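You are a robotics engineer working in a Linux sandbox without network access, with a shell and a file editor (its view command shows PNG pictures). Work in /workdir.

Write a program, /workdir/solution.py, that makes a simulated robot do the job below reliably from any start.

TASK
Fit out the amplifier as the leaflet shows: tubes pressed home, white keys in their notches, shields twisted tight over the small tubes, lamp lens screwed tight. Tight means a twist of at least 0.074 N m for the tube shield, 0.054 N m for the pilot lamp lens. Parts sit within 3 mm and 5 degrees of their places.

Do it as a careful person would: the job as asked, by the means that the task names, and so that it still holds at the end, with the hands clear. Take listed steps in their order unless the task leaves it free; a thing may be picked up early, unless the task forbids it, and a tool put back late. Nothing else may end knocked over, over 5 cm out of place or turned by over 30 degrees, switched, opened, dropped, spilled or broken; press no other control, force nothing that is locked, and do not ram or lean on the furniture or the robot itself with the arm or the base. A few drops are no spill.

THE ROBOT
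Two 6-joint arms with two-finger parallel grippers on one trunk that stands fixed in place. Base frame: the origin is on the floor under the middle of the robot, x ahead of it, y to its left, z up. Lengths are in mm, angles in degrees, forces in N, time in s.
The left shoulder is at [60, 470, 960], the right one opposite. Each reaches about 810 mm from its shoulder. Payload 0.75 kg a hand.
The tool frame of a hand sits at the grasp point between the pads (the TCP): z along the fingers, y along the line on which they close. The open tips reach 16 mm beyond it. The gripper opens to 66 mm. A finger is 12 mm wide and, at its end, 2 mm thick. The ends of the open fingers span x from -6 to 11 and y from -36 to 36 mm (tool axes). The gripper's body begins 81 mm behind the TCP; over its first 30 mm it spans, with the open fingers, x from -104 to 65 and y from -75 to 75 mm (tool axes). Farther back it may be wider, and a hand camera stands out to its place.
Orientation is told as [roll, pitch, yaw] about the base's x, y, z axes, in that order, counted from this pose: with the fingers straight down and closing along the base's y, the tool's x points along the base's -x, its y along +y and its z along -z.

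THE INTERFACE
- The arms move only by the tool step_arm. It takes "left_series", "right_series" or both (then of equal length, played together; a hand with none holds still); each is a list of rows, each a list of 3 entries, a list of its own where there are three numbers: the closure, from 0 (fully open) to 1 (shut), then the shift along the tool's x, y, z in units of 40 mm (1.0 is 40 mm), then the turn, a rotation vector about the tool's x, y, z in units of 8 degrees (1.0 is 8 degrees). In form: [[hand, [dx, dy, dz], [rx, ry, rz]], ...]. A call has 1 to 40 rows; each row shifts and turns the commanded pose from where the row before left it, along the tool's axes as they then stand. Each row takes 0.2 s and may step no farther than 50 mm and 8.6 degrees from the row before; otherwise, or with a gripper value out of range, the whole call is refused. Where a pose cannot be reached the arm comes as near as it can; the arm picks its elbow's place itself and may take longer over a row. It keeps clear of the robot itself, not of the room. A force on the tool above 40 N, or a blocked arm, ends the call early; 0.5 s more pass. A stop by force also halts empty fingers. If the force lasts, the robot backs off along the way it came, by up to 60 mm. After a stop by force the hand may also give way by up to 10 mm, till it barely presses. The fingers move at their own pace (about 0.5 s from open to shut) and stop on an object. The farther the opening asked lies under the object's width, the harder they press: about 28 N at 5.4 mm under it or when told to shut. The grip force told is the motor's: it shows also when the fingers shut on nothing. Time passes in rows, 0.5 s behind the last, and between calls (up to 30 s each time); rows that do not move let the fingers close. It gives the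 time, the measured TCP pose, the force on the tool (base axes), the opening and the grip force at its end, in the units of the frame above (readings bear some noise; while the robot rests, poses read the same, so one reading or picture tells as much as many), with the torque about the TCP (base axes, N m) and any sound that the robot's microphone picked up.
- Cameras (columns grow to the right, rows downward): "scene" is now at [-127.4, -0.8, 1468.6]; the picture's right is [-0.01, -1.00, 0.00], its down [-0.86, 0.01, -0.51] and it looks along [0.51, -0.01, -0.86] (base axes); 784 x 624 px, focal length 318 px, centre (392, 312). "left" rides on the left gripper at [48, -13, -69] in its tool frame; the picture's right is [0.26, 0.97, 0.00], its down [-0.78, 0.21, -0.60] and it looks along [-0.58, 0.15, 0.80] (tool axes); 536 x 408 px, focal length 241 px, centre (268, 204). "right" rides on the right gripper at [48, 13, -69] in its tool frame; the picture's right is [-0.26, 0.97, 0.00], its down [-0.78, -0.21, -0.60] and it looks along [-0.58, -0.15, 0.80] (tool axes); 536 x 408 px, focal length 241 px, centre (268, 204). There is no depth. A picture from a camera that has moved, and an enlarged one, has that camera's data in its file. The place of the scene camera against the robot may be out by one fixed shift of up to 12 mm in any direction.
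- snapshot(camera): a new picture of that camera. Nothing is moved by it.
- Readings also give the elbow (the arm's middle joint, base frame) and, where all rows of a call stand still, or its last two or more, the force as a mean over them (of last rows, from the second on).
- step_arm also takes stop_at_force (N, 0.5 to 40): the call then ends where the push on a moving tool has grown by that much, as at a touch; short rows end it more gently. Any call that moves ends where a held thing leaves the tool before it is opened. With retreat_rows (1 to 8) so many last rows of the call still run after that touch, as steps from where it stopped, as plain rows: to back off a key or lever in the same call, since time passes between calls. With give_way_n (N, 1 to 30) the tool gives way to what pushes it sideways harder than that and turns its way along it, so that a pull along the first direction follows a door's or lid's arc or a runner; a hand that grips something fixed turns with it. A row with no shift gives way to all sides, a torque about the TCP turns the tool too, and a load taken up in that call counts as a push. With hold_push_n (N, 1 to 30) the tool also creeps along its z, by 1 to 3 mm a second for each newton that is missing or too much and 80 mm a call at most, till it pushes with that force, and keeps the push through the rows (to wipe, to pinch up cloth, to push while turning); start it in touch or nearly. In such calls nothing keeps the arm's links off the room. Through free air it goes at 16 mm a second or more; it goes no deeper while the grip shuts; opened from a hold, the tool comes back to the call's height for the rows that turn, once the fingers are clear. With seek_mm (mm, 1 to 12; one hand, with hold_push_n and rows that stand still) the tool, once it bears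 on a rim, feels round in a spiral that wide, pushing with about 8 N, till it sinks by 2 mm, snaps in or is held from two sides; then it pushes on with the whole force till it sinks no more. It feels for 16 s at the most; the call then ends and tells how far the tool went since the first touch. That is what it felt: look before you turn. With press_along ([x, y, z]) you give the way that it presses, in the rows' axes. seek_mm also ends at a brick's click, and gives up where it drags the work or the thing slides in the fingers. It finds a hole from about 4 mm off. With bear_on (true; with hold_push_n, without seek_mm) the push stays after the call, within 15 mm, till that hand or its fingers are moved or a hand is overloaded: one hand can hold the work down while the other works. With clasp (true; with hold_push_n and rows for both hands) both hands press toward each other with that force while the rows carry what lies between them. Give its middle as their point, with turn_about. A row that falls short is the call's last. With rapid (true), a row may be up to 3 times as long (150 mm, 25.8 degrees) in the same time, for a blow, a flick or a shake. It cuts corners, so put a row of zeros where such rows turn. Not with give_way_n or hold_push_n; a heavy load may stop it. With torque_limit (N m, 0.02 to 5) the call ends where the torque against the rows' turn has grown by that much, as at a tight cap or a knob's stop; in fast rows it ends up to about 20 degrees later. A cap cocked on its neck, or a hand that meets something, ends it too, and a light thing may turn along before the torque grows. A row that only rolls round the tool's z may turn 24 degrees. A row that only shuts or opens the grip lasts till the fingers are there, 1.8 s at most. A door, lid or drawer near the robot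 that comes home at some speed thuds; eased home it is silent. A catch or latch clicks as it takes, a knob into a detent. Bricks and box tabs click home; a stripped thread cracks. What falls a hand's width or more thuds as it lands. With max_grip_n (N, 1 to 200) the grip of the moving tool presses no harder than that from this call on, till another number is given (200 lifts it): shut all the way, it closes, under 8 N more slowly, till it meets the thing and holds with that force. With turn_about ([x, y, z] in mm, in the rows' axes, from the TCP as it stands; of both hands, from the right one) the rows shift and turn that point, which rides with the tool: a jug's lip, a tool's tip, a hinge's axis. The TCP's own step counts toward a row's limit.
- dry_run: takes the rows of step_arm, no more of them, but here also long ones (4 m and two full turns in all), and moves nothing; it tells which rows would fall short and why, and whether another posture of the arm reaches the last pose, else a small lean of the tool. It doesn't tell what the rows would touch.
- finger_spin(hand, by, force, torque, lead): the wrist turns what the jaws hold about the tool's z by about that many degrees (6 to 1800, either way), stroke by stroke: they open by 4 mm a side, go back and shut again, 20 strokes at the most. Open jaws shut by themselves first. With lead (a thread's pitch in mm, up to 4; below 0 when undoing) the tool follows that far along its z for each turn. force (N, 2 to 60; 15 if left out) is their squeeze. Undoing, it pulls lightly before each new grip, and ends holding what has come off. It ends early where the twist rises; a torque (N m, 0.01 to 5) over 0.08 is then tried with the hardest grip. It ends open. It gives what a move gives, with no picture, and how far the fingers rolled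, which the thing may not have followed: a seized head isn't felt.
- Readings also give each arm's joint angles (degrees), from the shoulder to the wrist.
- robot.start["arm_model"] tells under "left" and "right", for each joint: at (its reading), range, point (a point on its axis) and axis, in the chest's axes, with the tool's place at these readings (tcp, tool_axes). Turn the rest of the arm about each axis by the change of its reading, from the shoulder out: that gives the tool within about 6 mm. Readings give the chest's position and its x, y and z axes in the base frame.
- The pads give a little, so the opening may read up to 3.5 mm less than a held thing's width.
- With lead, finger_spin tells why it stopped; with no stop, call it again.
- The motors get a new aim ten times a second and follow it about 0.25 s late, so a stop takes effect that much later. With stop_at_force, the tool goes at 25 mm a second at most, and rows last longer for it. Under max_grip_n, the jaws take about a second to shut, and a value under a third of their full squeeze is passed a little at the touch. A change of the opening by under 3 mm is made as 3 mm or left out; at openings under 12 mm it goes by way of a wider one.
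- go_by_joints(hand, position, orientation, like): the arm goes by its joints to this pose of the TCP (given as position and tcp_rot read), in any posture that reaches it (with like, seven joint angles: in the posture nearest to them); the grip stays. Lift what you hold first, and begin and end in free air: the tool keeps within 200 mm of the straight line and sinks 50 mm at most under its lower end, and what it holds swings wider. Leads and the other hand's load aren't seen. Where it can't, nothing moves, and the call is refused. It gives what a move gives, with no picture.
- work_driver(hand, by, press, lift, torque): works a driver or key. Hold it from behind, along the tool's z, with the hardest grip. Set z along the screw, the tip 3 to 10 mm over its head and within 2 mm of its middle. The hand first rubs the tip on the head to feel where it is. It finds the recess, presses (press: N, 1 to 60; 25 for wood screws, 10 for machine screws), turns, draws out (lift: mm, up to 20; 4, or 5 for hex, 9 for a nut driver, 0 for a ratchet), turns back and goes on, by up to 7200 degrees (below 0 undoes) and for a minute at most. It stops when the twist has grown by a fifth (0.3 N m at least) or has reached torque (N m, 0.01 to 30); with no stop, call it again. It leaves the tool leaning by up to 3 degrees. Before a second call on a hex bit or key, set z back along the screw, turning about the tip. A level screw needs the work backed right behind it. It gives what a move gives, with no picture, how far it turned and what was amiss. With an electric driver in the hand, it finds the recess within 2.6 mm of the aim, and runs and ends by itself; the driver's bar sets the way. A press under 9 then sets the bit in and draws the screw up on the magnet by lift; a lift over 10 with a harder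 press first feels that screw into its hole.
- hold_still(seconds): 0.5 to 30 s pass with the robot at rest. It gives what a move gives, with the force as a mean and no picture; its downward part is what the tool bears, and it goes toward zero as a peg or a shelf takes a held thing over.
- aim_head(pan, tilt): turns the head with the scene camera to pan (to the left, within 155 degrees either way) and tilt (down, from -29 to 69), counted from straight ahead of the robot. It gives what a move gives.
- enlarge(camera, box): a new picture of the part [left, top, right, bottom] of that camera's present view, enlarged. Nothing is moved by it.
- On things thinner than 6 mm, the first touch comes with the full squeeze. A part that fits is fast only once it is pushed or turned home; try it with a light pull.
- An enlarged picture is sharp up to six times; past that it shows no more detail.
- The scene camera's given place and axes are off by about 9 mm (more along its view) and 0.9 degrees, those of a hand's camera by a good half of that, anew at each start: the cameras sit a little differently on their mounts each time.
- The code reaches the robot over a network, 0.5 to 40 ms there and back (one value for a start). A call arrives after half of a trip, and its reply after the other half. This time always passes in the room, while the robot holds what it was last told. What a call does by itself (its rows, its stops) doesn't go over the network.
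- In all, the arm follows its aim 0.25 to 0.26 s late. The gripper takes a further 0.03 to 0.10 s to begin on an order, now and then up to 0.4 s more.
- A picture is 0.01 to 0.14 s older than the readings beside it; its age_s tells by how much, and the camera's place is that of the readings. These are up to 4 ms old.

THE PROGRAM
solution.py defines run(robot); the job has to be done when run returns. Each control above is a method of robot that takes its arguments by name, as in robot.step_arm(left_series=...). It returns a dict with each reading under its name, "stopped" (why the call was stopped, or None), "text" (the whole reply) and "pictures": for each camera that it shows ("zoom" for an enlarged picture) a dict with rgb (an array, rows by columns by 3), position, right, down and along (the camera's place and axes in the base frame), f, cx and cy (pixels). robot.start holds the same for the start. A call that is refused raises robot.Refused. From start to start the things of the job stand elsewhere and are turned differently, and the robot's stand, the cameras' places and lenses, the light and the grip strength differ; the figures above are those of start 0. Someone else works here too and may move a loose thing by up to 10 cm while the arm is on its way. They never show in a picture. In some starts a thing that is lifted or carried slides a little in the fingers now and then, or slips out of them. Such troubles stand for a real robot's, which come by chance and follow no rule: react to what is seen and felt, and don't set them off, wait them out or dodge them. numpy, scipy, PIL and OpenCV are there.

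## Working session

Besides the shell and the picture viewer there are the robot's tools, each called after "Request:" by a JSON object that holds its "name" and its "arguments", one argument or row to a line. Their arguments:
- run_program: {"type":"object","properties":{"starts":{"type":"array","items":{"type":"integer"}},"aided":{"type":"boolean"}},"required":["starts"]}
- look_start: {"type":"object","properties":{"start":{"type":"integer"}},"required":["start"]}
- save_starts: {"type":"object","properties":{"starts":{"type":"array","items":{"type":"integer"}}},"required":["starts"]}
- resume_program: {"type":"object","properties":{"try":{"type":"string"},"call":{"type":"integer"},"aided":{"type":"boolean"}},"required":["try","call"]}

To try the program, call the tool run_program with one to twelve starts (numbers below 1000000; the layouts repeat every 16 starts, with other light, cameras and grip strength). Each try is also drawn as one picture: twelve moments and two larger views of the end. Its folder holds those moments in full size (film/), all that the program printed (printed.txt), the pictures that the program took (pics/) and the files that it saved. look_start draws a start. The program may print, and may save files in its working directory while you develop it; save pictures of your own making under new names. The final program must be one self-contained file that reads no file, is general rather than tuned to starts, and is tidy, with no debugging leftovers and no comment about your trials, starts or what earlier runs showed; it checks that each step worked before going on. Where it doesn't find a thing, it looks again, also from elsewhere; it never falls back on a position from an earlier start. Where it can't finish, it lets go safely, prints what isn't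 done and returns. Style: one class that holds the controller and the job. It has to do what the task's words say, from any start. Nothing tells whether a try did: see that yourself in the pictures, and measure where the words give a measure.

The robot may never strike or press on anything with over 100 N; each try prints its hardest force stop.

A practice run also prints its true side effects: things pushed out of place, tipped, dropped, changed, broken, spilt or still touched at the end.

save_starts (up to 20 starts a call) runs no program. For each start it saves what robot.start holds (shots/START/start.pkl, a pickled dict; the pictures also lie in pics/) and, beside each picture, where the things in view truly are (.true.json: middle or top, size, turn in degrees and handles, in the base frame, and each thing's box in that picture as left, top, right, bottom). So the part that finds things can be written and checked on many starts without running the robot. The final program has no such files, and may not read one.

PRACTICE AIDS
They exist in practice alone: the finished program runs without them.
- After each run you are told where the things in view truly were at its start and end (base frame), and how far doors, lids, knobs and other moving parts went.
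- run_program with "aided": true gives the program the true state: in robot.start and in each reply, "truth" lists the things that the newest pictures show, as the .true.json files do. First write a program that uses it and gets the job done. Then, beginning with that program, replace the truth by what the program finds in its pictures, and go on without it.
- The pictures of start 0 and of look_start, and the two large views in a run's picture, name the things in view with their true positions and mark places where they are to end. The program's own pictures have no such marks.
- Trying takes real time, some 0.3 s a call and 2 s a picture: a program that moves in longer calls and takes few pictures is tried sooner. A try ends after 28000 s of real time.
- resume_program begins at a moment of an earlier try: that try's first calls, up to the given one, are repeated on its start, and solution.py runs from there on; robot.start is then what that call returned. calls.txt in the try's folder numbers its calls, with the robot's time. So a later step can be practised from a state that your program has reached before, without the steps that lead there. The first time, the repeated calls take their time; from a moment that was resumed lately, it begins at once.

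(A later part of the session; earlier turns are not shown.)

```bash
cd /workdir; ls; wc -l geo.py parts.py plan.py job.py hooks.py; cat geo.py
```

```text
__pycache__
ba.py
ba2.py
bench.py
collect.py
ctl.py
data.py
dev.py
ds.py
ed.py
exp.py
gba.py
geo.py
gt.py
hooks.py
job.py
kin.py
lg.sh
m.py
mont.py
mot.py
old
parts.py
pics
plan.py
plt.py
py
rect.py
runs
selfcal.py
shots
show2.py
showlog.py
solution.py
start0
sv.py
t1.py
t1b.py
t2.py
t3.py
t4.py
t5.py
t6.py
t7.py
thold.py
tmap.py
tmp
tplan.py
tsv.py
tsv2.py
vis.py
  386 geo.py
  331 parts.py
  254 plan.py
  728 job.py
  124 hooks.py
 1823 total
import re
from types import SimpleNamespace

import cv2
import numpy as np
from scipy.optimize import least_squares
from scipy.spatial import ConvexHull
from scipy.spatial.transform import Rotation

rng = np.random.default_rng(0)
UP = np.array([0.0, 0.0, 1.0])
TABLE = 740.0


class Bag(SimpleNamespace):
    """A record that equals only itself."""
    __eq__, __ne__, __hash__ = object.__eq__, object.__ne__, object.__hash__


# ---------------------------------------------------------------- poses (mm, degrees)


def unit(v):
    return v / np.maximum(np.linalg.norm(v, axis=-1, keepdims=True), 1e-9)


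def pose(R, p):
    T = np.zeros(np.broadcast_shapes(np.shape(R)[:-2], np.shape(p)[:-1]) + (4, 4))
    T[..., :3, :3], T[..., :3, 3], T[..., 3, 3] = R, p, 1
    return T


def shift(x, y, z):
    return pose(np.eye(3), np.stack(np.broadcast_arrays(x, y, z), -1))


def turn(axis, angle):
    """Pose turned about the x, y or z axis (0, 1, 2)."""
    a, i, j = np.radians(angle), (axis + 1) % 3, (axis + 2) % 3
    T = np.tile(np.eye(4), np.shape(a) + (1, 1))
    T[..., i, i] = T[..., j, j] = np.cos(a)
    T[..., j, i], T[..., i, j] = np.sin(a), -np.sin(a)
    return T


def inv(T):
    return np.linalg.inv(T)


def apply(T, points):
    return np.asarray(points, float) @ T[..., :3, :3].swapaxes(-1, -2) + (T[:3, 3] if T.ndim == 2 else T[..., None, :3, 3])


def moved(T, step, pivot=None):
    """T shifted by step[:3] and turned by the rotation vector step[3:] about the pivot, in base axes."""
    step = np.asarray(step, float)
    pivot = T[:3, 3] if pivot is None else pivot
    R = Rotation.from_rotvec(step[..., 3:], degrees=True).as_matrix()
    return pose(R @ T[:3, :3], R @ (T[:3, 3] - pivot) + pivot + step[..., :3])


def gap(A, B):
    """The step that moves A to B."""
    R = Rotation.from_matrix(B[..., :3, :3] @ A[..., :3, :3].swapaxes(-1, -2))
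    return np.concatenate([B[..., :3, 3] - A[..., :3, 3], R.as_rotvec(degrees=True)], -1)


def raised(T, height):
    return shift(0, 0, height) @ T


def angle_between(a, b):
    return np.degrees(np.arccos(np.clip(np.sum(a * b, -1), -1, 1)))


def heading(v):
    return np.degrees(np.arctan2(v[..., 1], v[..., 0]))


def wrapped(angle):
    return (angle + 180) % 360 - 180


def pointing(place, azimuth, tilt, roll=0):
    """Hand pose whose fingers lean by tilt from straight down toward the azimuth."""
    return pose(np.eye(3), place) @ turn(2, azimuth) @ turn(1, 180 - tilt) @ turn(2, roll)


# ---------------------------------------------------------------- arm kinematics

SIDES = {"left": 1, "right": -1}
UPPER_ARM, ELBOW_KINK, FOREARM, WRIST = np.hypot(300, 60), np.degrees(np.arctan2(60, 300)), 300.0, 199.7
JOINT_LOW, JOINT_HIGH = np.array([-170, -100, 27, -170, -101, -170]), np.array([170, 66, 172, 170, 122, 170])
FINGERS_IN_TOOL = shift(3.5, 0, -0.4)
TOOL_DOWN = turn(1, 180)


def shoulder(side):
    return np.array([60.0, 470.0 * SIDES[side], 960.0])


def joint_signs(side):
    return np.array([-1, 1, 1, -1, 1, -1]) if side == "left" else np.ones(6)


def forward(side, q):
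    """Tool pose for joint angles q."""
    q = np.moveaxis(q * joint_signs(side), -1, 0)
    return (shift(*shoulder(side)) @ turn(2, q[0]) @ turn(1, q[1] + ELBOW_KINK) @ shift(0, 0, UPPER_ARM)
            @ turn(1, q[2] - ELBOW_KINK) @ shift(0, 0, FOREARM) @ turn(2, q[3]) @ turn(1, q[4]) @ turn(2, q[5])
            @ shift(0, 0, WRIST))


def inverse(side, T):
    """Joint angles for the tool pose T, with the elbow up and the wrist bent forward."""
    w = T[..., :3, 3] - WRIST * T[..., :3, 2] - shoulder(side)
    cosine = np.clip((np.sum(w * w, -1) - UPPER_ARM ** 2 - FOREARM ** 2) / (2 * UPPER_ARM * FOREARM), -1, 1)
    bend = np.arccos(cosine)
    lean = np.degrees(np.arctan2(np.hypot(w[..., 0], w[..., 1]), w[..., 2])
                      - np.arctan2(FOREARM * np.sin(bend), UPPER_ARM + FOREARM * cosine))
    M = inv(turn(2, heading(w)) @ turn(1, lean + np.degrees(bend))) @ T
    roll, pitch = heading(M[..., :3, 2]), angle_between(M[..., :3, 2], UP)
    spin = np.degrees(np.arctan2(M[..., 2, 1], -M[..., 2, 0]))
    return np.stack([heading(w), lean - ELBOW_KINK, np.degrees(bend) + ELBOW_KINK, roll, pitch, spin], -1) * joint_signs(side)


def within_limits(q):
    return ((q > JOINT_LOW) & (q < JOINT_HIGH)).all(-1)


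def true_pose(side, q, error):
    """Pose of the fingers, given the arm's errors: 6 joint offsets, 6 of its stand, 6 of its hand."""
    middle = np.array([560.0, 0.0, TABLE])
    return (moved(np.eye(4), error[6:12], middle) @ forward(side, q + error[:6])
            @ moved(FINGERS_IN_TOOL, error[12:]))


def true_joints(side, T, error):
    middle = np.array([560.0, 0.0, TABLE])
    return inverse(side, inv(moved(np.eye(4), error[6:12], middle)) @ T @ inv(moved(FINGERS_IN_TOOL, error[12:]))) - error[:6]


ERROR_SIZES = np.array([0.7, 0.7, 0.7, 1.8, 1.8, 1.8, 12, 12, 3, 0.3, 0.3, 0.7, 0.4, 0.4, 0.5, 0.25, 0.25, 0.3])
STIFFNESS = np.array([300, 250, 400, 60, 110, 30])  # N m per radian


def play(side, q):
    """How far the aim must lead each joint to hold it against its weight, and to overcome its friction."""
    T = forward(side, q)
    reach = np.mean([np.hypot(*(T[:2, 3] - k * T[:2, 2] - shoulder(side)[:2])) for k in (0, WRIST)])
    return np.array([0, -0.00295 * reach, -0.3, 0, 0, 0]), np.array([0.17, 0.62 + 0.0012 * reach, 0.5, 0.17, 0.3, 0.2])


def jacobian(side, q):
    """Shift (mm) and turn (degrees) of the tool per degree of each joint."""
    return gap(forward(side, q), forward(side, q + 0.01 * np.eye(6))).T / 0.01


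# ---------------------------------------------------------------- convex solids, as rows of bounding planes


def hull(points):
    return np.unique(ConvexHull(points).equations.round(5), axis=0)


def grid(*axes):
    return np.stack(np.meshgrid(*axes, indexing="ij"), -1).reshape(-1, len(axes)).astype(float)


def ring(radius, z, at=(0, 0), n=12):
    a = np.arange(n) * 2 * np.pi / n
    return np.stack([at[0] + radius * np.cos(a), at[1] + radius * np.sin(a), np.full(n, z)], 1)


def block(x, y, z):
    return hull(grid(x, y, z))


def drum(radius, z0, z1, at=(0, 0)):
    return np.r_[ring(radius, z0, at), ring(radius, z1, at)]


def placed(T, solids):
    return [solid @ inv(T) for solid in solids]


def hidden(points, eye, solids, slack=0.4):
    """Which points lie behind a solid, seen from the eye."""
    out = np.zeros(len(points), bool)
    for solid in solids:
        rate = (points - eye) @ solid[:, :3].T
        cut = -(solid[:, :3] @ eye + solid[:, 3] + slack) / np.where(rate == 0, 1e-9, rate)
        out |= np.where(rate < 0, cut, 0).max(1).clip(0) < np.where(rate >= 0, cut, 1).min(1).clip(None, 1)
    return out


# ---------------------------------------------------------------- fitting models to pictures

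GREEN, LIGHT, WOOD, PALE, DARK, SOOT, RED, AMBER, GLOSS, GAUDY = range(10)
BLURS = (6, 3, 1.2, 0)


def camera_pose(position, right, down, along, **_):
    U, _, V = np.linalg.svd(np.stack([right, down, along], 1))
    return pose(U @ V, position)


def edge_maps(rgb):
    """The direction (as a doubled angle) and the clearness of edges, at several blurs; the wide blurs leave shading out."""
    gx, gy = cv2.Sobel(rgb, -1, 1, 0, scale=1 / 8), cv2.Sobel(rgb, -1, 0, 1, scale=1 / 8)
    xx, yy, xy = (gx * gx).mean(2), (gy * gy).mean(2), (gx * gy).mean(2)
    edge = np.dstack([xx - yy, 2 * xy]) / (cv2.dilate(xx + yy, np.ones((3, 3))) + (1.5 + 0.012 * rgb.mean(2)) ** 2)[..., None]
    shading = sum((g * cv2.GaussianBlur(g, (0, 0), 2.5)).mean(2) for g in (gx, gy)) / (xx + yy + 0.1)
    crisp = edge * (3 - 3 * shading).clip(0, 1.3)[..., None]
    return [cv2.GaussianBlur(crisp if b > 2 else edge, (0, 0), b) * float(np.hypot(b / 1.2, 1)) ** 0.75 if b else edge for b in BLURS]


def gloss(light, grey, scale):
    """How much the brightness varies within grey areas: little on mats, much on glass and metal."""
    inner = cv2.erode(grey.astype(np.float32), np.ones((2 * int(max(0.7 * scale, 1)) + 1,) * 2))
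    share, mean, square = (cv2.GaussianBlur(inner * light ** power, (0, 0), 2.2 * scale) for power in range(3))
    return np.sqrt((square * share - mean ** 2).clip(0)) / share.clip(0.15) * grey


def tone_maps(rgb, scale):
    """How well each tone describes a pixel, in -1..1 (from red on, in 0..1); the scale is in pixels per mm."""
    (r, g, b), light = np.log(rgb + 6).transpose(2, 0, 1), np.log(rgb.mean(2) + 6)
    level = light - np.percentile(light[::4, ::4], 85)
    wood, dark = (r - b - 0.26) / 0.12, -(level + 0.55) / 0.3
    grey = (np.abs(r - b) < 0.32) & (np.abs(g - (r + b) / 2) < 0.09)
    tones = ((g - r - 0.05) / 0.1, (light - cv2.blur(light, (121, 121))) / 0.4, wood, np.minimum(0.3 - dark, -wood), dark,
             np.minimum(dark + 0.5, -wood), np.minimum(r - g - 0.55, 0.4 - g + b) / 0.1, np.minimum(r - g - 0.4, g - b - 0.45) / 0.1,
             gloss(level, grey, scale) / 0.2 - 0.25, np.maximum(np.maximum(r, g) - b - 0.9, np.maximum(g, b) - r - 0.55) / 0.15)
    return np.array([tone.clip(-1 if name < RED else 0, 1) for name, tone in enumerate(tones)], np.float32)


def make_view(picture, eye, blocked=()):
    """A picture prepared for fitting; the blocked solids hide what is behind them."""
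    rgb = cv2.GaussianBlur(np.asarray(picture["rgb"], np.float32), (0, 0), 0.8)
    scale = picture["f"] / max(1.15 * (eye[2, 3] - TABLE - 15), 150)
    return Bag(eye=eye, f=picture["f"], centre=np.array([picture["cx"], picture["cy"]]) - 0.5, rgb=picture["rgb"], scale=scale,
               size=np.array(rgb.shape[1::-1]), edges=edge_maps(rgb), tones=tone_maps(rgb, scale), blocked=list(blocked))


def pixels(view, points):
    C = (points - view.eye[:3, 3]) @ view.eye[:3, :3]
    return (C[..., :2] * (view.f / np.maximum(C[..., 2:], 1)) + view.centre).astype(np.float32)


def in_view(view, points, solids=()):
    uv = pixels(view, points)
    return ((uv > 2) & (uv < view.size - 3)).all(1) & ~hidden(points, view.eye[:3, 3], [*solids, *view.blocked])


def where_shown(view, places, mask):
    """The places that are in view where the mask is set."""
    places = places[in_view(view, places)]
    u, v = pixels(view, places).astype(int).T
    return places[mask[v, u]]


def segment(a, b, n):
    """Edge marks: rows of a point and the edge's direction there."""
    a, b = np.array(a, float), np.array(b, float)
    return np.c_[a + np.outer((np.arange(n) + 0.5) / n, b - a), np.tile(unit(b - a), (n, 1))]


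def circle(radius, z, at=(0, 0), n=24):
    return np.c_[ring(radius, z, at, n), np.cross(UP, ring(1, 0, n=n))]


def flanks(eye, radius, z0, z1, at=(0, 0), n=6):
    """The two outlines of an upright cylinder."""
    d = eye[:2] - at
    angles = np.arctan2(d[1], d[0]) + np.array([1, -1]) * np.arccos(min(1, radius / np.hypot(*d)))
    feet = at + radius * np.c_[np.cos(angles), np.sin(angles)]
    return np.vstack([segment((*p, z0), (*p, z1), n) for p in feet])


def spots(points, weights):
    """Tone marks: rows of a point, a tone expected there and its weight (below 0: not that tone)."""
    return np.vstack([np.c_[points, np.tile(pair, (len(points), 1))] for pair in weights.items()])


def visible_marks(view, model, T):
    solids = placed(T, model.opaque)
    return [m[in_view(view, apply(T, m[:, :3]), solids)] for m in model.marks(apply(inv(T), view.eye[:3, 3]))]


def full_score(marks):
    edges, tones = marks
    return len(edges) + np.where(tones[:, 3] < RED, np.abs(tones[:, 4]), tones[:, 4].clip(0)).sum()


def projected(view, poses, points):
    """Pixel columns and rows of the points at each of the poses."""
    rows = (inv(view.eye) @ poses)[:, :3].reshape(-1, 4).astype(np.float32)
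    x, y, z = (rows[:, :3] @ points.T.astype(np.float32) + rows[:, 3:]).reshape(len(poses), 3, -1).swapaxes(0, 1)
    zoom = np.float32(view.f) / np.maximum(z, 1)
    return x * zoom + np.float32(view.centre[0]), y * zoom + np.float32(view.centre[1])


def evidence(view, marks, poses, level):
    """How well the marks agree with the picture at each of the (similar) poses."""
    edges, tones = marks
    total = np.zeros(len(poses))
    if len(edges):
        d = unit(np.subtract(*(pixels(view, apply(poses[0], edges[:, :3] + k * edges[:, 3:])) for k in (0.5, 0))))
        found = cv2.remap(view.edges[level], *projected(view, poses, edges[:, :3]), cv2.INTER_LINEAR)
        total += found.reshape(len(poses), -1) @ np.c_[d[:, 1] ** 2 - d[:, 0] ** 2, -2 * d[:, 0] * d[:, 1]].ravel()
    if len(tones):
        u, v = projected(view, poses, tones[:, :3])
        v = v.clip(0, int(view.size[1]) - 1) + (tones[:, 3] * view.size[1]).astype(np.float32)
        total += cv2.remap(view.tones.reshape(-1, view.size[0]), u, v, cv2.INTER_LINEAR) @ tones[:, 4]
    return total


def fit(views, model, T, spread, pivot=None, levels=(0, 1, 1, 2, 2, 3, 3, 3), samples=120, rounds=4):
    """The model's pose near T that suits the views best; the columns of spread are the likely steps from T."""
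    mean, root, best = np.zeros(spread.shape[1]), np.eye(spread.shape[1]), T
    weights = np.log(samples // 6 + 0.5) - np.log(np.arange(samples // 6) + 1)
    weights /= weights.sum()
    for level in levels:
        marks = [visible_marks(view, model, best) for view in views]
        for _ in range(rounds):
            Z = mean + np.r_[[0 * mean], rng.normal(size=(samples, len(mean)))] @ root.T
            poses = moved(T, Z @ spread.T, pivot)
            score = sum(evidence(v, m, poses, level) for v, m in zip(views, marks)) - np.sum(Z * Z, 1) / 2
            steps = Z[np.argsort(-score)[:len(weights)]] - mean
            mean = mean + weights @ steps
            root = np.linalg.cholesky(0.75 * (steps.T * weights) @ steps + 0.25 * root @ root.T)
        best = moved(T, spread @ mean, pivot)
    marks = [visible_marks(view, model, best) for view in views]
    total = sum(evidence(v, m, best[None], -1)[0] for v, m in zip(views, marks))
    count = sum(map(full_score, marks))
    return Bag(T=best, score=total - mean @ mean / 2, match=total / max(count, 1), count=count)


# ---------------------------------------------------------------- the hand and the amplifier


def finger_solids(width):
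    stations = (17, (-6, 6), (-0.5, 3)), (-50, (-37, 30), (3, 28)), (-80, (-30, 25), (5, 28))
    return [hull(np.vstack([grid(x, s * (width / 2 + np.array(y)), [z]) for z, x, y in stations])) for s in (1, -1)]


def finger_model(width):
    lines = (((-5.05, 0, 16), (5.05, 0, 16), 14), ((-5.05, 0, 16), (-18.2, 3.45, -24), 30),
             ((5.05, 1.67, 16), (13.1, 19.2, -24), 30), ((5.05, 0, 16), (12.6, 4.45, -24), 12))
    edges = np.vstack([segment(*((np.array([a, b]) + [0, width / 2, 0]) * [1, s, 1]), n) for a, b, n in lines for s in (1, -1)])
    return Bag(marks=lambda eye: (edges, np.zeros((0, 5))), opaque=[])


# The amplifier's frame: origin in the middle of its top, x toward its back, y to the left.
DECK = 55.0
PREAMP, OCTAL, PILOT = [(-46, 115), (-46, 45), (-46, -25)], [(32, 58), (32, 0), (32, -58)], (-46, -110)


def amplifier_model():
    pieces = [grid((-80, 80), (-160, 160), (-DECK, 0)), drum(4.2, 0, 12.2, PILOT)]
    for s in (1, -1):
        pieces += [grid((21, 51), (95 * s, 155 * s), (0, 68)), grid((2, 70), (99 * s, 151 * s), (0, 63))]
    pieces += [drum(11.5, 0, 9.2, p) for p in PREAMP] + [drum(19.5, 0, 12, p) for p in OCTAL]
    knobs = grid((-94, -80), (-150, 150), (-DECK, -8))
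    leaflet = np.r_[grid((120, 330), (-245, 245), [-DECK]), grid((265, 330), (-245, 245), [220])]
    rims = [drum(20, 0, 17, p) for p in OCTAL] + [drum(11, 0, 4, PILOT)]
    edges = [segment((x, -159, 0), (x, 159, 0), 30) for x in (-79.6, 78.7)]
    edges += [segment((-79, y, 0), (79, y, 0), 16) for y in (-159.3, 159.3)]
    edges += [circle(10.85, 3.75, PILOT), circle(3.6, 12.2, PILOT, 10)]
    for p in PREAMP:
        edges += [circle(16, 2.1, p, 32), circle(11.55, 9.2, p), circle(6.55, 9.2, p, 20)]
    for p in OCTAL:
        arrow = (10.25, p[1], 0), (1.7, p[1] + 4.2, 0), (1.7, p[1] - 4.2, 0)
        edges += [circle(19.5, 0, p), circle(19.5, 16.8, p, 32), circle(16.4, 16.8, p), circle(10.3, 11.8, p, 20)]
        edges += [segment(arrow[i - 1], arrow[i], 5) for i in range(3)]
    across, along = np.arange(-72, 80, 12), np.arange(-150, 151, 12)
    top = grid(across, along, [0])
    top = top[np.min([np.hypot(*(top[:, :2] - p).T) for p in PREAMP + OCTAL + [PILOT]], 0) > 22]
    tones = np.vstack([spots(top, {GREEN: 0.2}), spots(np.r_[grid((-88, 88), along, [0]), grid(across, (-168, 168), [0])], {GREEN: -0.2}),
                       spots(ring(7, 4, PILOT), {GREEN: -0.3})] + [spots(ring(9, 9.2, p), {LIGHT: 0.5}) for p in PREAMP]
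                      + [spots(ring(r, 16.8, p), {GREEN: -0.3}) for p in OCTAL for r in (8, 16)])
    return Bag(name="amplifier", marks=lambda eye: (np.vstack(edges + [flanks(eye, 19.5, 0, 16.8, p, 3) for p in OCTAL]), tones),
               opaque=[hull(p) for p in pieces], solids=[hull(p) for p in pieces], pieces=pieces + rims + [knobs, leaflet])


AMPLIFIER = amplifier_model()
```

```bash
cd /workdir; cat parts.py
```

```text
from geo import *

# ---------------------------------------------------------------- the loose things
# A part's frame: z up along its axis from the face on which it is seated, the white key toward -x.
# thread: degrees from its first catch to tight; entry: how far above its seat it can first touch.


def lathe_edges(eye, profile, sharp=()):
    """Outline and sharp rims of a turned body whose profile lists (radius, z) from the bottom up."""
    r, z = np.array(profile, float).T
    out_r, out_z = np.diff(z), -np.diff(r)
    away, toward = np.hypot(*eye[:2]), np.arctan2(eye[1], eye[0])
    lead = out_r * r[:-1] - out_z * (eye[2] - z[:-1])
    marks = [np.zeros((0, 6))]
    for k in range(len(r) - 1):
        if k:
            rim = circle(r[k], z[k], n=32)
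            below, above = (out_r[j] * (rim[:, :2] @ eye[:2]) / r[k] > lead[j] for j in (k - 1, k))
            marks.append(rim[below | above if k in sharp else below != above])
        if abs(lead[k]) < abs(out_r[k]) * away:
            for a in toward + np.array([1, -1]) * np.arccos(lead[k] / (out_r[k] * away)):
                ends = [(r[j] * np.cos(a), r[j] * np.sin(a), z[j]) for j in (k, k + 1)]
                marks.append(segment(*ends, int(np.hypot(out_r[k], out_z[k]) / 2.5) + 1))
    return np.vstack(marks)


def lathe_points(profile):
    return np.vstack([ring(r * 1.02, z) for r, z in profile])


def disc(radius, z0, z1):
    return [(0, z0), (radius, z0), (radius, z1), (0, z1)]


def facing(eye, radius, heights, angles=(-40, 0, 40)):
    """Points on the side of an upright cylinder that faces the eye."""
    a = np.radians(heading(eye) + np.array(angles))
    return np.vstack([np.c_[radius * np.cos(a), radius * np.sin(a), np.full(len(a), z)] for z in heights])


def surround(eye, radius, z0, z1):
    """Points that appear just outside an upright cylinder."""
    centre = UP * (z0 + z1) / 2
    sight = unit(eye - centre)
    across = unit(np.cross(UP, sight))
    half = (z1 - z0) / 2 * np.hypot(*sight[:2]) + radius * abs(sight[2])
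    offsets = np.r_[grid((-radius - 4, radius + 4), np.linspace(-0.7, 0.7, 5) * half, [0]),
                    grid(np.array([-0.5, 0, 0.5]) * radius, (-half - 4, half + 4), [0])]
    return centre + offsets @ np.array([across, np.cross(sight, across), sight])


def dome(radius, z0, top):
    return [(0, z0)] + [(radius * np.cos(a), z0 + (top - z0) * np.sin(a)) for a in (0, 0.5, 1.0)] + [(0, top)]


def part_kind(marks, opaque, **facts):
    """A kind of part. Its rough model has more marks, which help to recognise it but would bias a fine fit."""
    def model(rough):
        return Bag(marks=lambda eye: [np.vstack(rows) for rows in marks(eye, rough)], opaque=opaque)

    return Bag(**vars(model(False)), rough=model(True), **facts)


def tube_kind(name, glass, mica, micas, top, pins, base_tones=None):
    foot, girth = (25.4, 15.9) if base_tones else (0, glass)
    cap = dome(glass, top - 0.72 * glass - 1, top)
    bodies = [disc(mica, z - 0.3, z + 0.3) for z in micas] + [cap]
    base = [(0, 0), (girth, 0), (girth, 24), (14.6, foot), (0, foot)]

    def marks(eye, rough):
        edges = [lathe_edges(eye, body) for body in bodies] + [lathe_edges(eye, [(glass, foot), (glass, cap[0][1])])]
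        edges += [segment(p + UP * (pins[1] + 1), p + UP * (0 if foot else 5), 5) for p in facing(eye, pins[0] - 1, [0], (-60, -25, 0, 25, 60))]
        plate = facing(eye, mica / 2, np.linspace(micas[0] + 3, micas[1] - 2, 6), (-60, 0, 60))
        getter, outside = facing(eye, glass * 1.03, cap[0][1] + np.array([0.5, 2.5])), surround(eye, girth, 0, top)
        tones = [spots(plate, {SOOT: 0.3, DARK: 0.4}), spots(getter, {WOOD: -0.6}), spots(outside, {SOOT: -0.6, DARK: -0.4})]
        if foot:
            edges.append(lathe_edges(eye, base, (1,)))
            tones.append(spots(facing(eye, girth + 0.4, (4, 9, 15, 21), (-50, -17, 17, 50)), base_tones))
        if rough:
            legs = facing(eye, pins[0] - 1, np.array([0.2, 0.5, 0.8]) * pins[1], (-60, 0, 60))
            edges.append(lathe_edges(eye, [(0.65 * mica, z) for z in micas]))
            tones += [spots(np.r_[plate, getter, ring(0.6 * glass, top - 0.7, n=6), legs], {GLOSS: 1, GAUDY: -1.5}),
                      spots(legs, {PALE: 0.5}), spots(outside, {WOOD: 0.6, GLOSS: -1, GAUDY: -1.5})]
        return edges, tones

    opaque = [hull(lathe_points(body)) for body in bodies + [base] * (foot > 0)]
    pieces = [lathe_points([(glass, foot)] + cap[1:]), lathe_points(disc(pins[0], pins[1], 0))] + [lathe_points(base)] * (foot > 0)
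    return part_kind(marks, opaque, name=name, pieces=pieces, radius=glass, girth=girth, low=pins[1], top=top,
                     keyed=foot > 0, thread=0, entry=-pins[1])


def shield_kind():
    can = [(0, 0), (13.6, 0), (13.2, 3.4), (13.2, 58), (11.5, 60), (0, 60)]

    def marks(eye, rough):
        skin, outside = facing(eye, 13.7, np.linspace(5, 55, 7)), surround(eye, 13.4, 0, 60)
        edges, tones = [lathe_edges(eye, can, (1, 4))], [spots(skin, {PALE: 0.4}), spots(outside, {PALE: -0.7})]
        for radius, z, count in [(11.85, -0.1, 28)] * int(eye[2] < 0) + [(4.9, 60.1, 16)] * int(eye[2] > 60):
            edges.append(circle(radius, z, n=count))
            tones.append(spots(ring(radius / 2, z, n=count // 4), {DARK: 1.2}))
        if rough:
            edges += [segment(p + 6 * UP, p + 54 * UP, 8) for p in facing(eye, 13.5, [0], (-50, -25, 0, 25, 50))]
            tones += [spots(skin, {LIGHT: 0.5, GLOSS: 0.4, GAUDY: -1.5}), spots(outside, {LIGHT: -0.9, GAUDY: -2})]
        return edges, tones

    return part_kind(marks, [hull(lathe_points(can)) + [0, 0, 0, 0.3]], name="shield", pieces=[lathe_points(can)],
                     radius=13.2, girth=13.4, low=0, top=60, keyed=False, thread=90, entry=57)


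def lens_kind():
    collar, jewel = disc(9.3, 0, 11.9), [(0, 11.9), (7.85, 11.9), (7.25, 14.6), (4.6, 17.2), (0, 18)]

    def marks(eye, rough):
        edges = [lathe_edges(eye, collar, (2,)), lathe_edges(eye, jewel, (1,))] + [circle(4.5, 0, n=16)] * int(eye[2] < 0)
        amber = spots(np.r_[ring(7.6, 14.4), ring(4.7, 17.6, n=6)], {AMBER: 2 + rough})
        return edges * (1 + rough), [amber, spots(facing(eye, 9.6, (3, 8)), {AMBER: -1})]

    return part_kind(marks, [hull(lathe_points(p)) for p in (collar, jewel)], name="lens", pieces=[lathe_points(collar[1:3] + jewel[2:])],
                     radius=9.3, girth=9.3, low=0, top=18, keyed=False, thread=1080, entry=10)


def box_edges(x, y, z, counts):
    corner = grid(x, y, z)
    return np.vstack([segment(corner[i], corner[i | k], counts[k // 2]) for i in range(8) for k in (1, 2, 4) if not i & k])


def key_model():
    """The white key of a big tube: a bar that is lighter than the base beside it."""
    box = (-19.75, -15.9), (-2.7, 2.7), (0.7, 22)
    edges, heights = box_edges(*box, (8, 3, 2)), np.linspace(4, 18, 8)
    covered, beside = (facing(np.array([-1, 0, 0]), 16.3, heights, angles) for angles in ((-3, 3), (-30, 30)))
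    white = np.r_[grid([-20], (-1.2, 1.2), heights), grid([-18], (-3, 3), heights)]

    def marks(eye, rough):
        if not rough:
            return [edges], [spots(white, {DARK: -0.6, RED: -0.2})]
        in_front = float(abs(heading(-eye)) < 60)
        return [edges], [spots(covered + 20 * unit(eye - covered), {DARK: -in_front}), spots(beside, {DARK: in_front})]

    return part_kind(marks, [block(*box), hull(drum(16.2, 0, 25)), hull(drum(14.5, 25, 60))])


def slab_kind(name, half_x, half_y, height, holes=(), wooden=1):
    box = (-half_x, half_x), (-half_y, half_y), (0, height)
    face = grid(np.linspace(-0.9, 0.9, 6) * half_x, np.linspace(-0.95, 0.95, 10) * half_y, [height + 0.5])
    edges = np.vstack([box_edges(*box, (3, half_y // 3, half_x // 3))] + [circle(r, height, at) for r, at in holes])
    around = box_edges((-half_x - 9, half_x + 9), (-half_y - 9, half_y + 9), (height, height + 1), (0, 5, 4))[:, :3]
    tones = np.vstack([spots(face, {WOOD: 0.5 * wooden}), spots(around, {WOOD: 0.5})])
    return Bag(name=name, marks=lambda eye: (edges, tones), opaque=[block(*box)], pieces=[grid(*box)], top=height, low=0)


POWER = tube_kind("power tube", 14.45, 12.5, (31.4, 61.9), 78, (9.8, -11), {DARK: 0.7, RED: -2, GAUDY: -1.5})
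RECTIFIER = tube_kind("rectifier", 14.45, 12.5, (31.4, 49.9), 66, (9.8, -11), {RED: 2.5})
SMALL = tube_kind("small tube", 10.5, 9.0, (7.3, 34.7), 47, (5.6, -7))
SHIELD, LENS, KEY = shield_kind(), lens_kind(), key_model()
HOLES = [(10.3, (27.5, y)) for y in (70, 0, -70)] + [(6.6, (-32, y)) for y in (70, 0, -70)]
HOLDER, BOARD = slab_kind("holder", 60, 105, 19, HOLES), slab_kind("board", 60, 85, 9, wooden=-1)
PARTS = [POWER, RECTIFIER, SMALL, SHIELD, LENS]
for _kind in (*PARTS, HOLDER, BOARD):
    _kind.solids = [hull(points) for points in _kind.pieces]


def middle(kind, T):
    return apply(T, [[0, 0, (kind.low + kind.top) / 2]])[..., 0, :]


def lying(kind, direction, lean=90):
    """Pose of a part about its middle, with its top leaning toward the direction."""
    return turn(2, direction) @ turn(1, lean) @ shift(0, 0, -(kind.low + kind.top) / 2)


def steps(T, place, lean, spin=0):
    """Likely steps of a thing from T: shifts (three sizes), leans of its axis and a turn about it."""
    spread = np.zeros((6, 6))
    spread[:3, :3], spread[3:, 3:] = np.diag(np.broadcast_to(place, 3)), T[:3, :3] * [lean, lean, spin]
    return spread[:, np.abs(spread).sum(0) > 0]


def merit(view, model, T, level=-1):
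    """Evidence for the model at T, less what marks gather by chance."""
    marks = visible_marks(view, model, T)
    return evidence(view, marks, T[None], level)[0] - 0.15 * full_score(marks)


def scan(view, model, attitudes, places, level, keep, apart=12):
    """The best few poses of the model among all attitudes at all places."""
    found = []
    cells = np.floor(places[:, :2] / 160).astype(int)
    for cell in np.unique(cells, axis=0):
        near = places[(cells == cell).all(1)]
        for attitude in attitudes:
            T = shift(*near.mean(0)) @ attitude
            marks = [m[::2] for m in model.marks(apply(inv(T), view.eye[:3, 3]))]
            marks = [m[~hidden(m[:, :3], apply(inv(T), view.eye[:3, 3]), model.opaque)] for m in marks]
            poses = shift(*near.T) @ attitude
            score = evidence(view, marks, poses, level)
            for _ in range(3):
                i = np.argmax(score)
                found.append((score[i], poses[i], near[i]))
                score[np.linalg.norm(near - near[i], axis=1) < apart] = -np.inf
    best = []
    for _, T, place in sorted(found, key=lambda f: -f[0]):
        if all(np.linalg.norm(place - p) > apart or angle_between(T[:3, 2], B[:3, 2]) > 50 for B, p in best):
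            best.append((T, place))
            if len(best) == keep:
                break
    return [T for T, _ in best]


def mosaic(tiles):
    """Enlarged pictures of one camera view as one picture."""
    cx, cy = (max(t[key] for t in tiles) for key in ("cx", "cy"))
    size = [int(max(c - t[key] + t["rgb"].shape[axis] for t in tiles)) for c, key, axis in ((cx, "cx", 1), (cy, "cy", 0))]
    rgb = np.zeros((size[1], size[0], 3), np.uint8)
    for t in tiles:
        offset = np.array([[1, 0, cx - t["cx"]], [0, 1, cy - t["cy"]]])
        cv2.warpAffine(np.asarray(t["rgb"], np.uint8), offset, size, rgb, cv2.INTER_NEAREST, cv2.BORDER_TRANSPARENT)
    return dict(tiles[0], rgb=rgb, cx=cx, cy=cy)


def find_amplifier(view, level_camera):
    """The amplifier's pose. As it stands level on the table, it can serve to correct the camera's height and lean."""
    places = grid(np.arange(380, 780, 8), np.arange(-300, 300, 8), [TABLE + DECK])
    places = where_shown(view, places - [12, 0, 0], view.tones[GREEN] > 0) + [12, 0, 0]
    if not len(places):
        return None
    T = scan(view, AMPLIFIER, turn(2, np.arange(-30, 31, 3)), places, 0, 1)[0]
    found = fit([view], AMPLIFIER, T, steps(T, (8, 8, 12 * level_camera), 1.2 * level_camera, 2))
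    level = shift(*found.T[:2, 3], TABLE + DECK) @ turn(2, heading(found.T[:3, 0]))
    eye = level @ inv(found.T) @ view.eye
    back = shift(*(view.eye - eye)[:2, 3], 0)
    view.eye = back @ eye
    return back @ level if found.match > 0.3 else None


def find_slab(view, kind):
    places = grid(np.arange(300, 740, 6), np.arange(-600, 600, 6), [TABLE])
    places = places[in_view(view, places + UP * kind.top)]
    found = [fit([view], kind, T, steps(T, (4, 4, 0), 0, 3), rounds=2)
             for T in scan(view, kind, turn(2, np.arange(-36, 37, 4)), places, 0, 6, 25)]
    return max(found, key=lambda f: f.score)


def upright(T):
    return T[2, 2] > 0.8


def lowest(kind, T):
    return apply(T, np.vstack(kind.pieces))[:, 2].min()


def footing(slabs, kind, T, eye, floor):
    """Slides a part along the line of sight until it rests on the floor, on the board or in one of the holder's holes."""
    centre = middle(kind, T)

    def resting(height):
        return shift(*((centre - eye) * (height - lowest(kind, T)) / (centre - eye)[2])) @ T

    for slab in slabs:
        sunk = slab.kind is HOLDER and upright(T)
        P = resting(TABLE + slab.kind.top + kind.low * sunk)
        at = apply(inv(slab.T), middle(kind, P))
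        if floor == TABLE and (np.abs(at[:2]) < slab.kind.pieces[0][-1, :2]).all() and (sunk or slab.kind is BOARD):
            return P
    return resting(floor)


def guess_parts(view, kind, area, slabs, floor, keep, leaning=False):
    """Likely poses of a kind in one view; the area lists places (x, y) over a floor of that height."""
    near, slack = ((2 * int(mm * view.scale) + 1,) * 2 for mm in (1.5, 6))
    cue = cv2.dilate(cv2.blur(view.tones[AMBER] if kind is LENS else -view.tones[WOOD], near), np.ones(slack, np.uint8)) > 0.3
    around, found = np.arange(0, 360, 30 if kind is LENS else 10), []
    standing = np.r_[[lying(kind, 0, 0)], lying(kind, around[::6], 25)[:6 * leaning]]
    for height, attitudes in ((kind.girth + 3, lying(kind, around)), ((kind.top - kind.low) / 2 + 6, standing)):
        places = where_shown(view, np.c_[area, np.full(len(area), floor + height)], cue)
        found += scan(view, kind.rough, attitudes, places, int(view.scale < 2), keep)
    found = [fit([view], kind.rough, T, steps(T, (2.5, 2.5, 0), 5), middle(kind, T), (1, 2, 2), 60, 3).T for T in found]
    return [Bag(kind=kind, T=footing(slabs, kind, T, view.eye[:3, 3], floor)) for T in found]


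def shadow(view, part):
    """The solid that covers all that a part, with some room round it, takes up in the view."""
    outline = apply(part.T, np.vstack(part.kind.pieces))
    return hull(np.r_[outline, (outline + view.eye[:3, 3]) / 2]) - [0, 0, 0, 3]


def end_for_end(kind, T):
    return T @ shift(0, 0, kind.low + kind.top) @ turn(0, 180)


def squared(kind, T):
    """The nearest pose in which the part stands exactly upright or lies exactly level."""
    axis = UP if upright(T) else unit(T[:3, 2] * [1, 1, 0])
    return moved(T, np.r_[0, 0, 0, unit(np.cross(T[:3, 2], axis)) * angle_between(T[:3, 2], axis)], middle(kind, T))


def identify(views, place, slabs, floor):
    """The part that close views show near the place, with its merit per view and its lead over the pose turned end for end."""
    area = place[:2] + grid(*[np.arange(-45, 46, 3)] * 2)

    def refined(kind, T, samples=120, lean=4):
        T = fit(views, kind, T, steps(T, (2, 2, 3), lean), middle(kind, T), (0, 1, 2, 3), samples, 3).T
        return Bag(kind=kind, T=T, fine=np.mean([merit(view, kind, T) for view in views]),
                   merit=np.mean([merit(view, kind.rough, T) for view in views]))

    def best_of(fits):
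        return max(fits, key=lambda f: f.fine + f.merit / 2)

    guesses = [g for kind in PARTS for view in views[-2:] for g in guess_parts(view, kind, area, slabs, floor, 2, True)]
    guesses.sort(key=lambda g: -sum(merit(view, g.kind.rough, g.T, 1) for view in views))
    if not guesses:
        return None
    best = best_of(refined(g.kind, g.T, 60) for g in guesses[:10] + [g for g in guesses if g.kind is LENS][:2])
    best, lead = best_of([best, refined(best.kind, best.T)]), np.inf
    if not upright(best.T):
        other = best_of(refined(best.kind, end_for_end(best.kind, best.T) @ shift(0, 0, z)) for z in (-4, 0, 4))
        best, lead = best_of([best, other]), abs(best.fine - other.fine) * len(views)
    if upright(best.T) or best.kind is LENS:
        square = refined(best.kind, squared(best.kind, best.T), lean=0)
        best = square if square.fine > 0.75 * best.fine else best
    best.lead = lead
    return best


def find_key(views, T):
    """The tube's pose turned to where its key is seen best, and whether that is beyond doubt."""
    angles = np.arange(0, 360, 4)
    merits = np.array([sum(merit(view, KEY.rough, P, 1) for view in views) for P in T @ turn(2, angles)])
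    rival = merits[np.abs(wrapped(angles - angles[np.argmax(merits)])) > 30].max()
    T = T @ turn(2, angles[np.argmax(merits)])
    return fit(views, KEY, T, steps(T, 0.3, 0, 4), levels=(1, 2, 3, 3), samples=48).T, merits.max() > max(rival, 0) + 14
```

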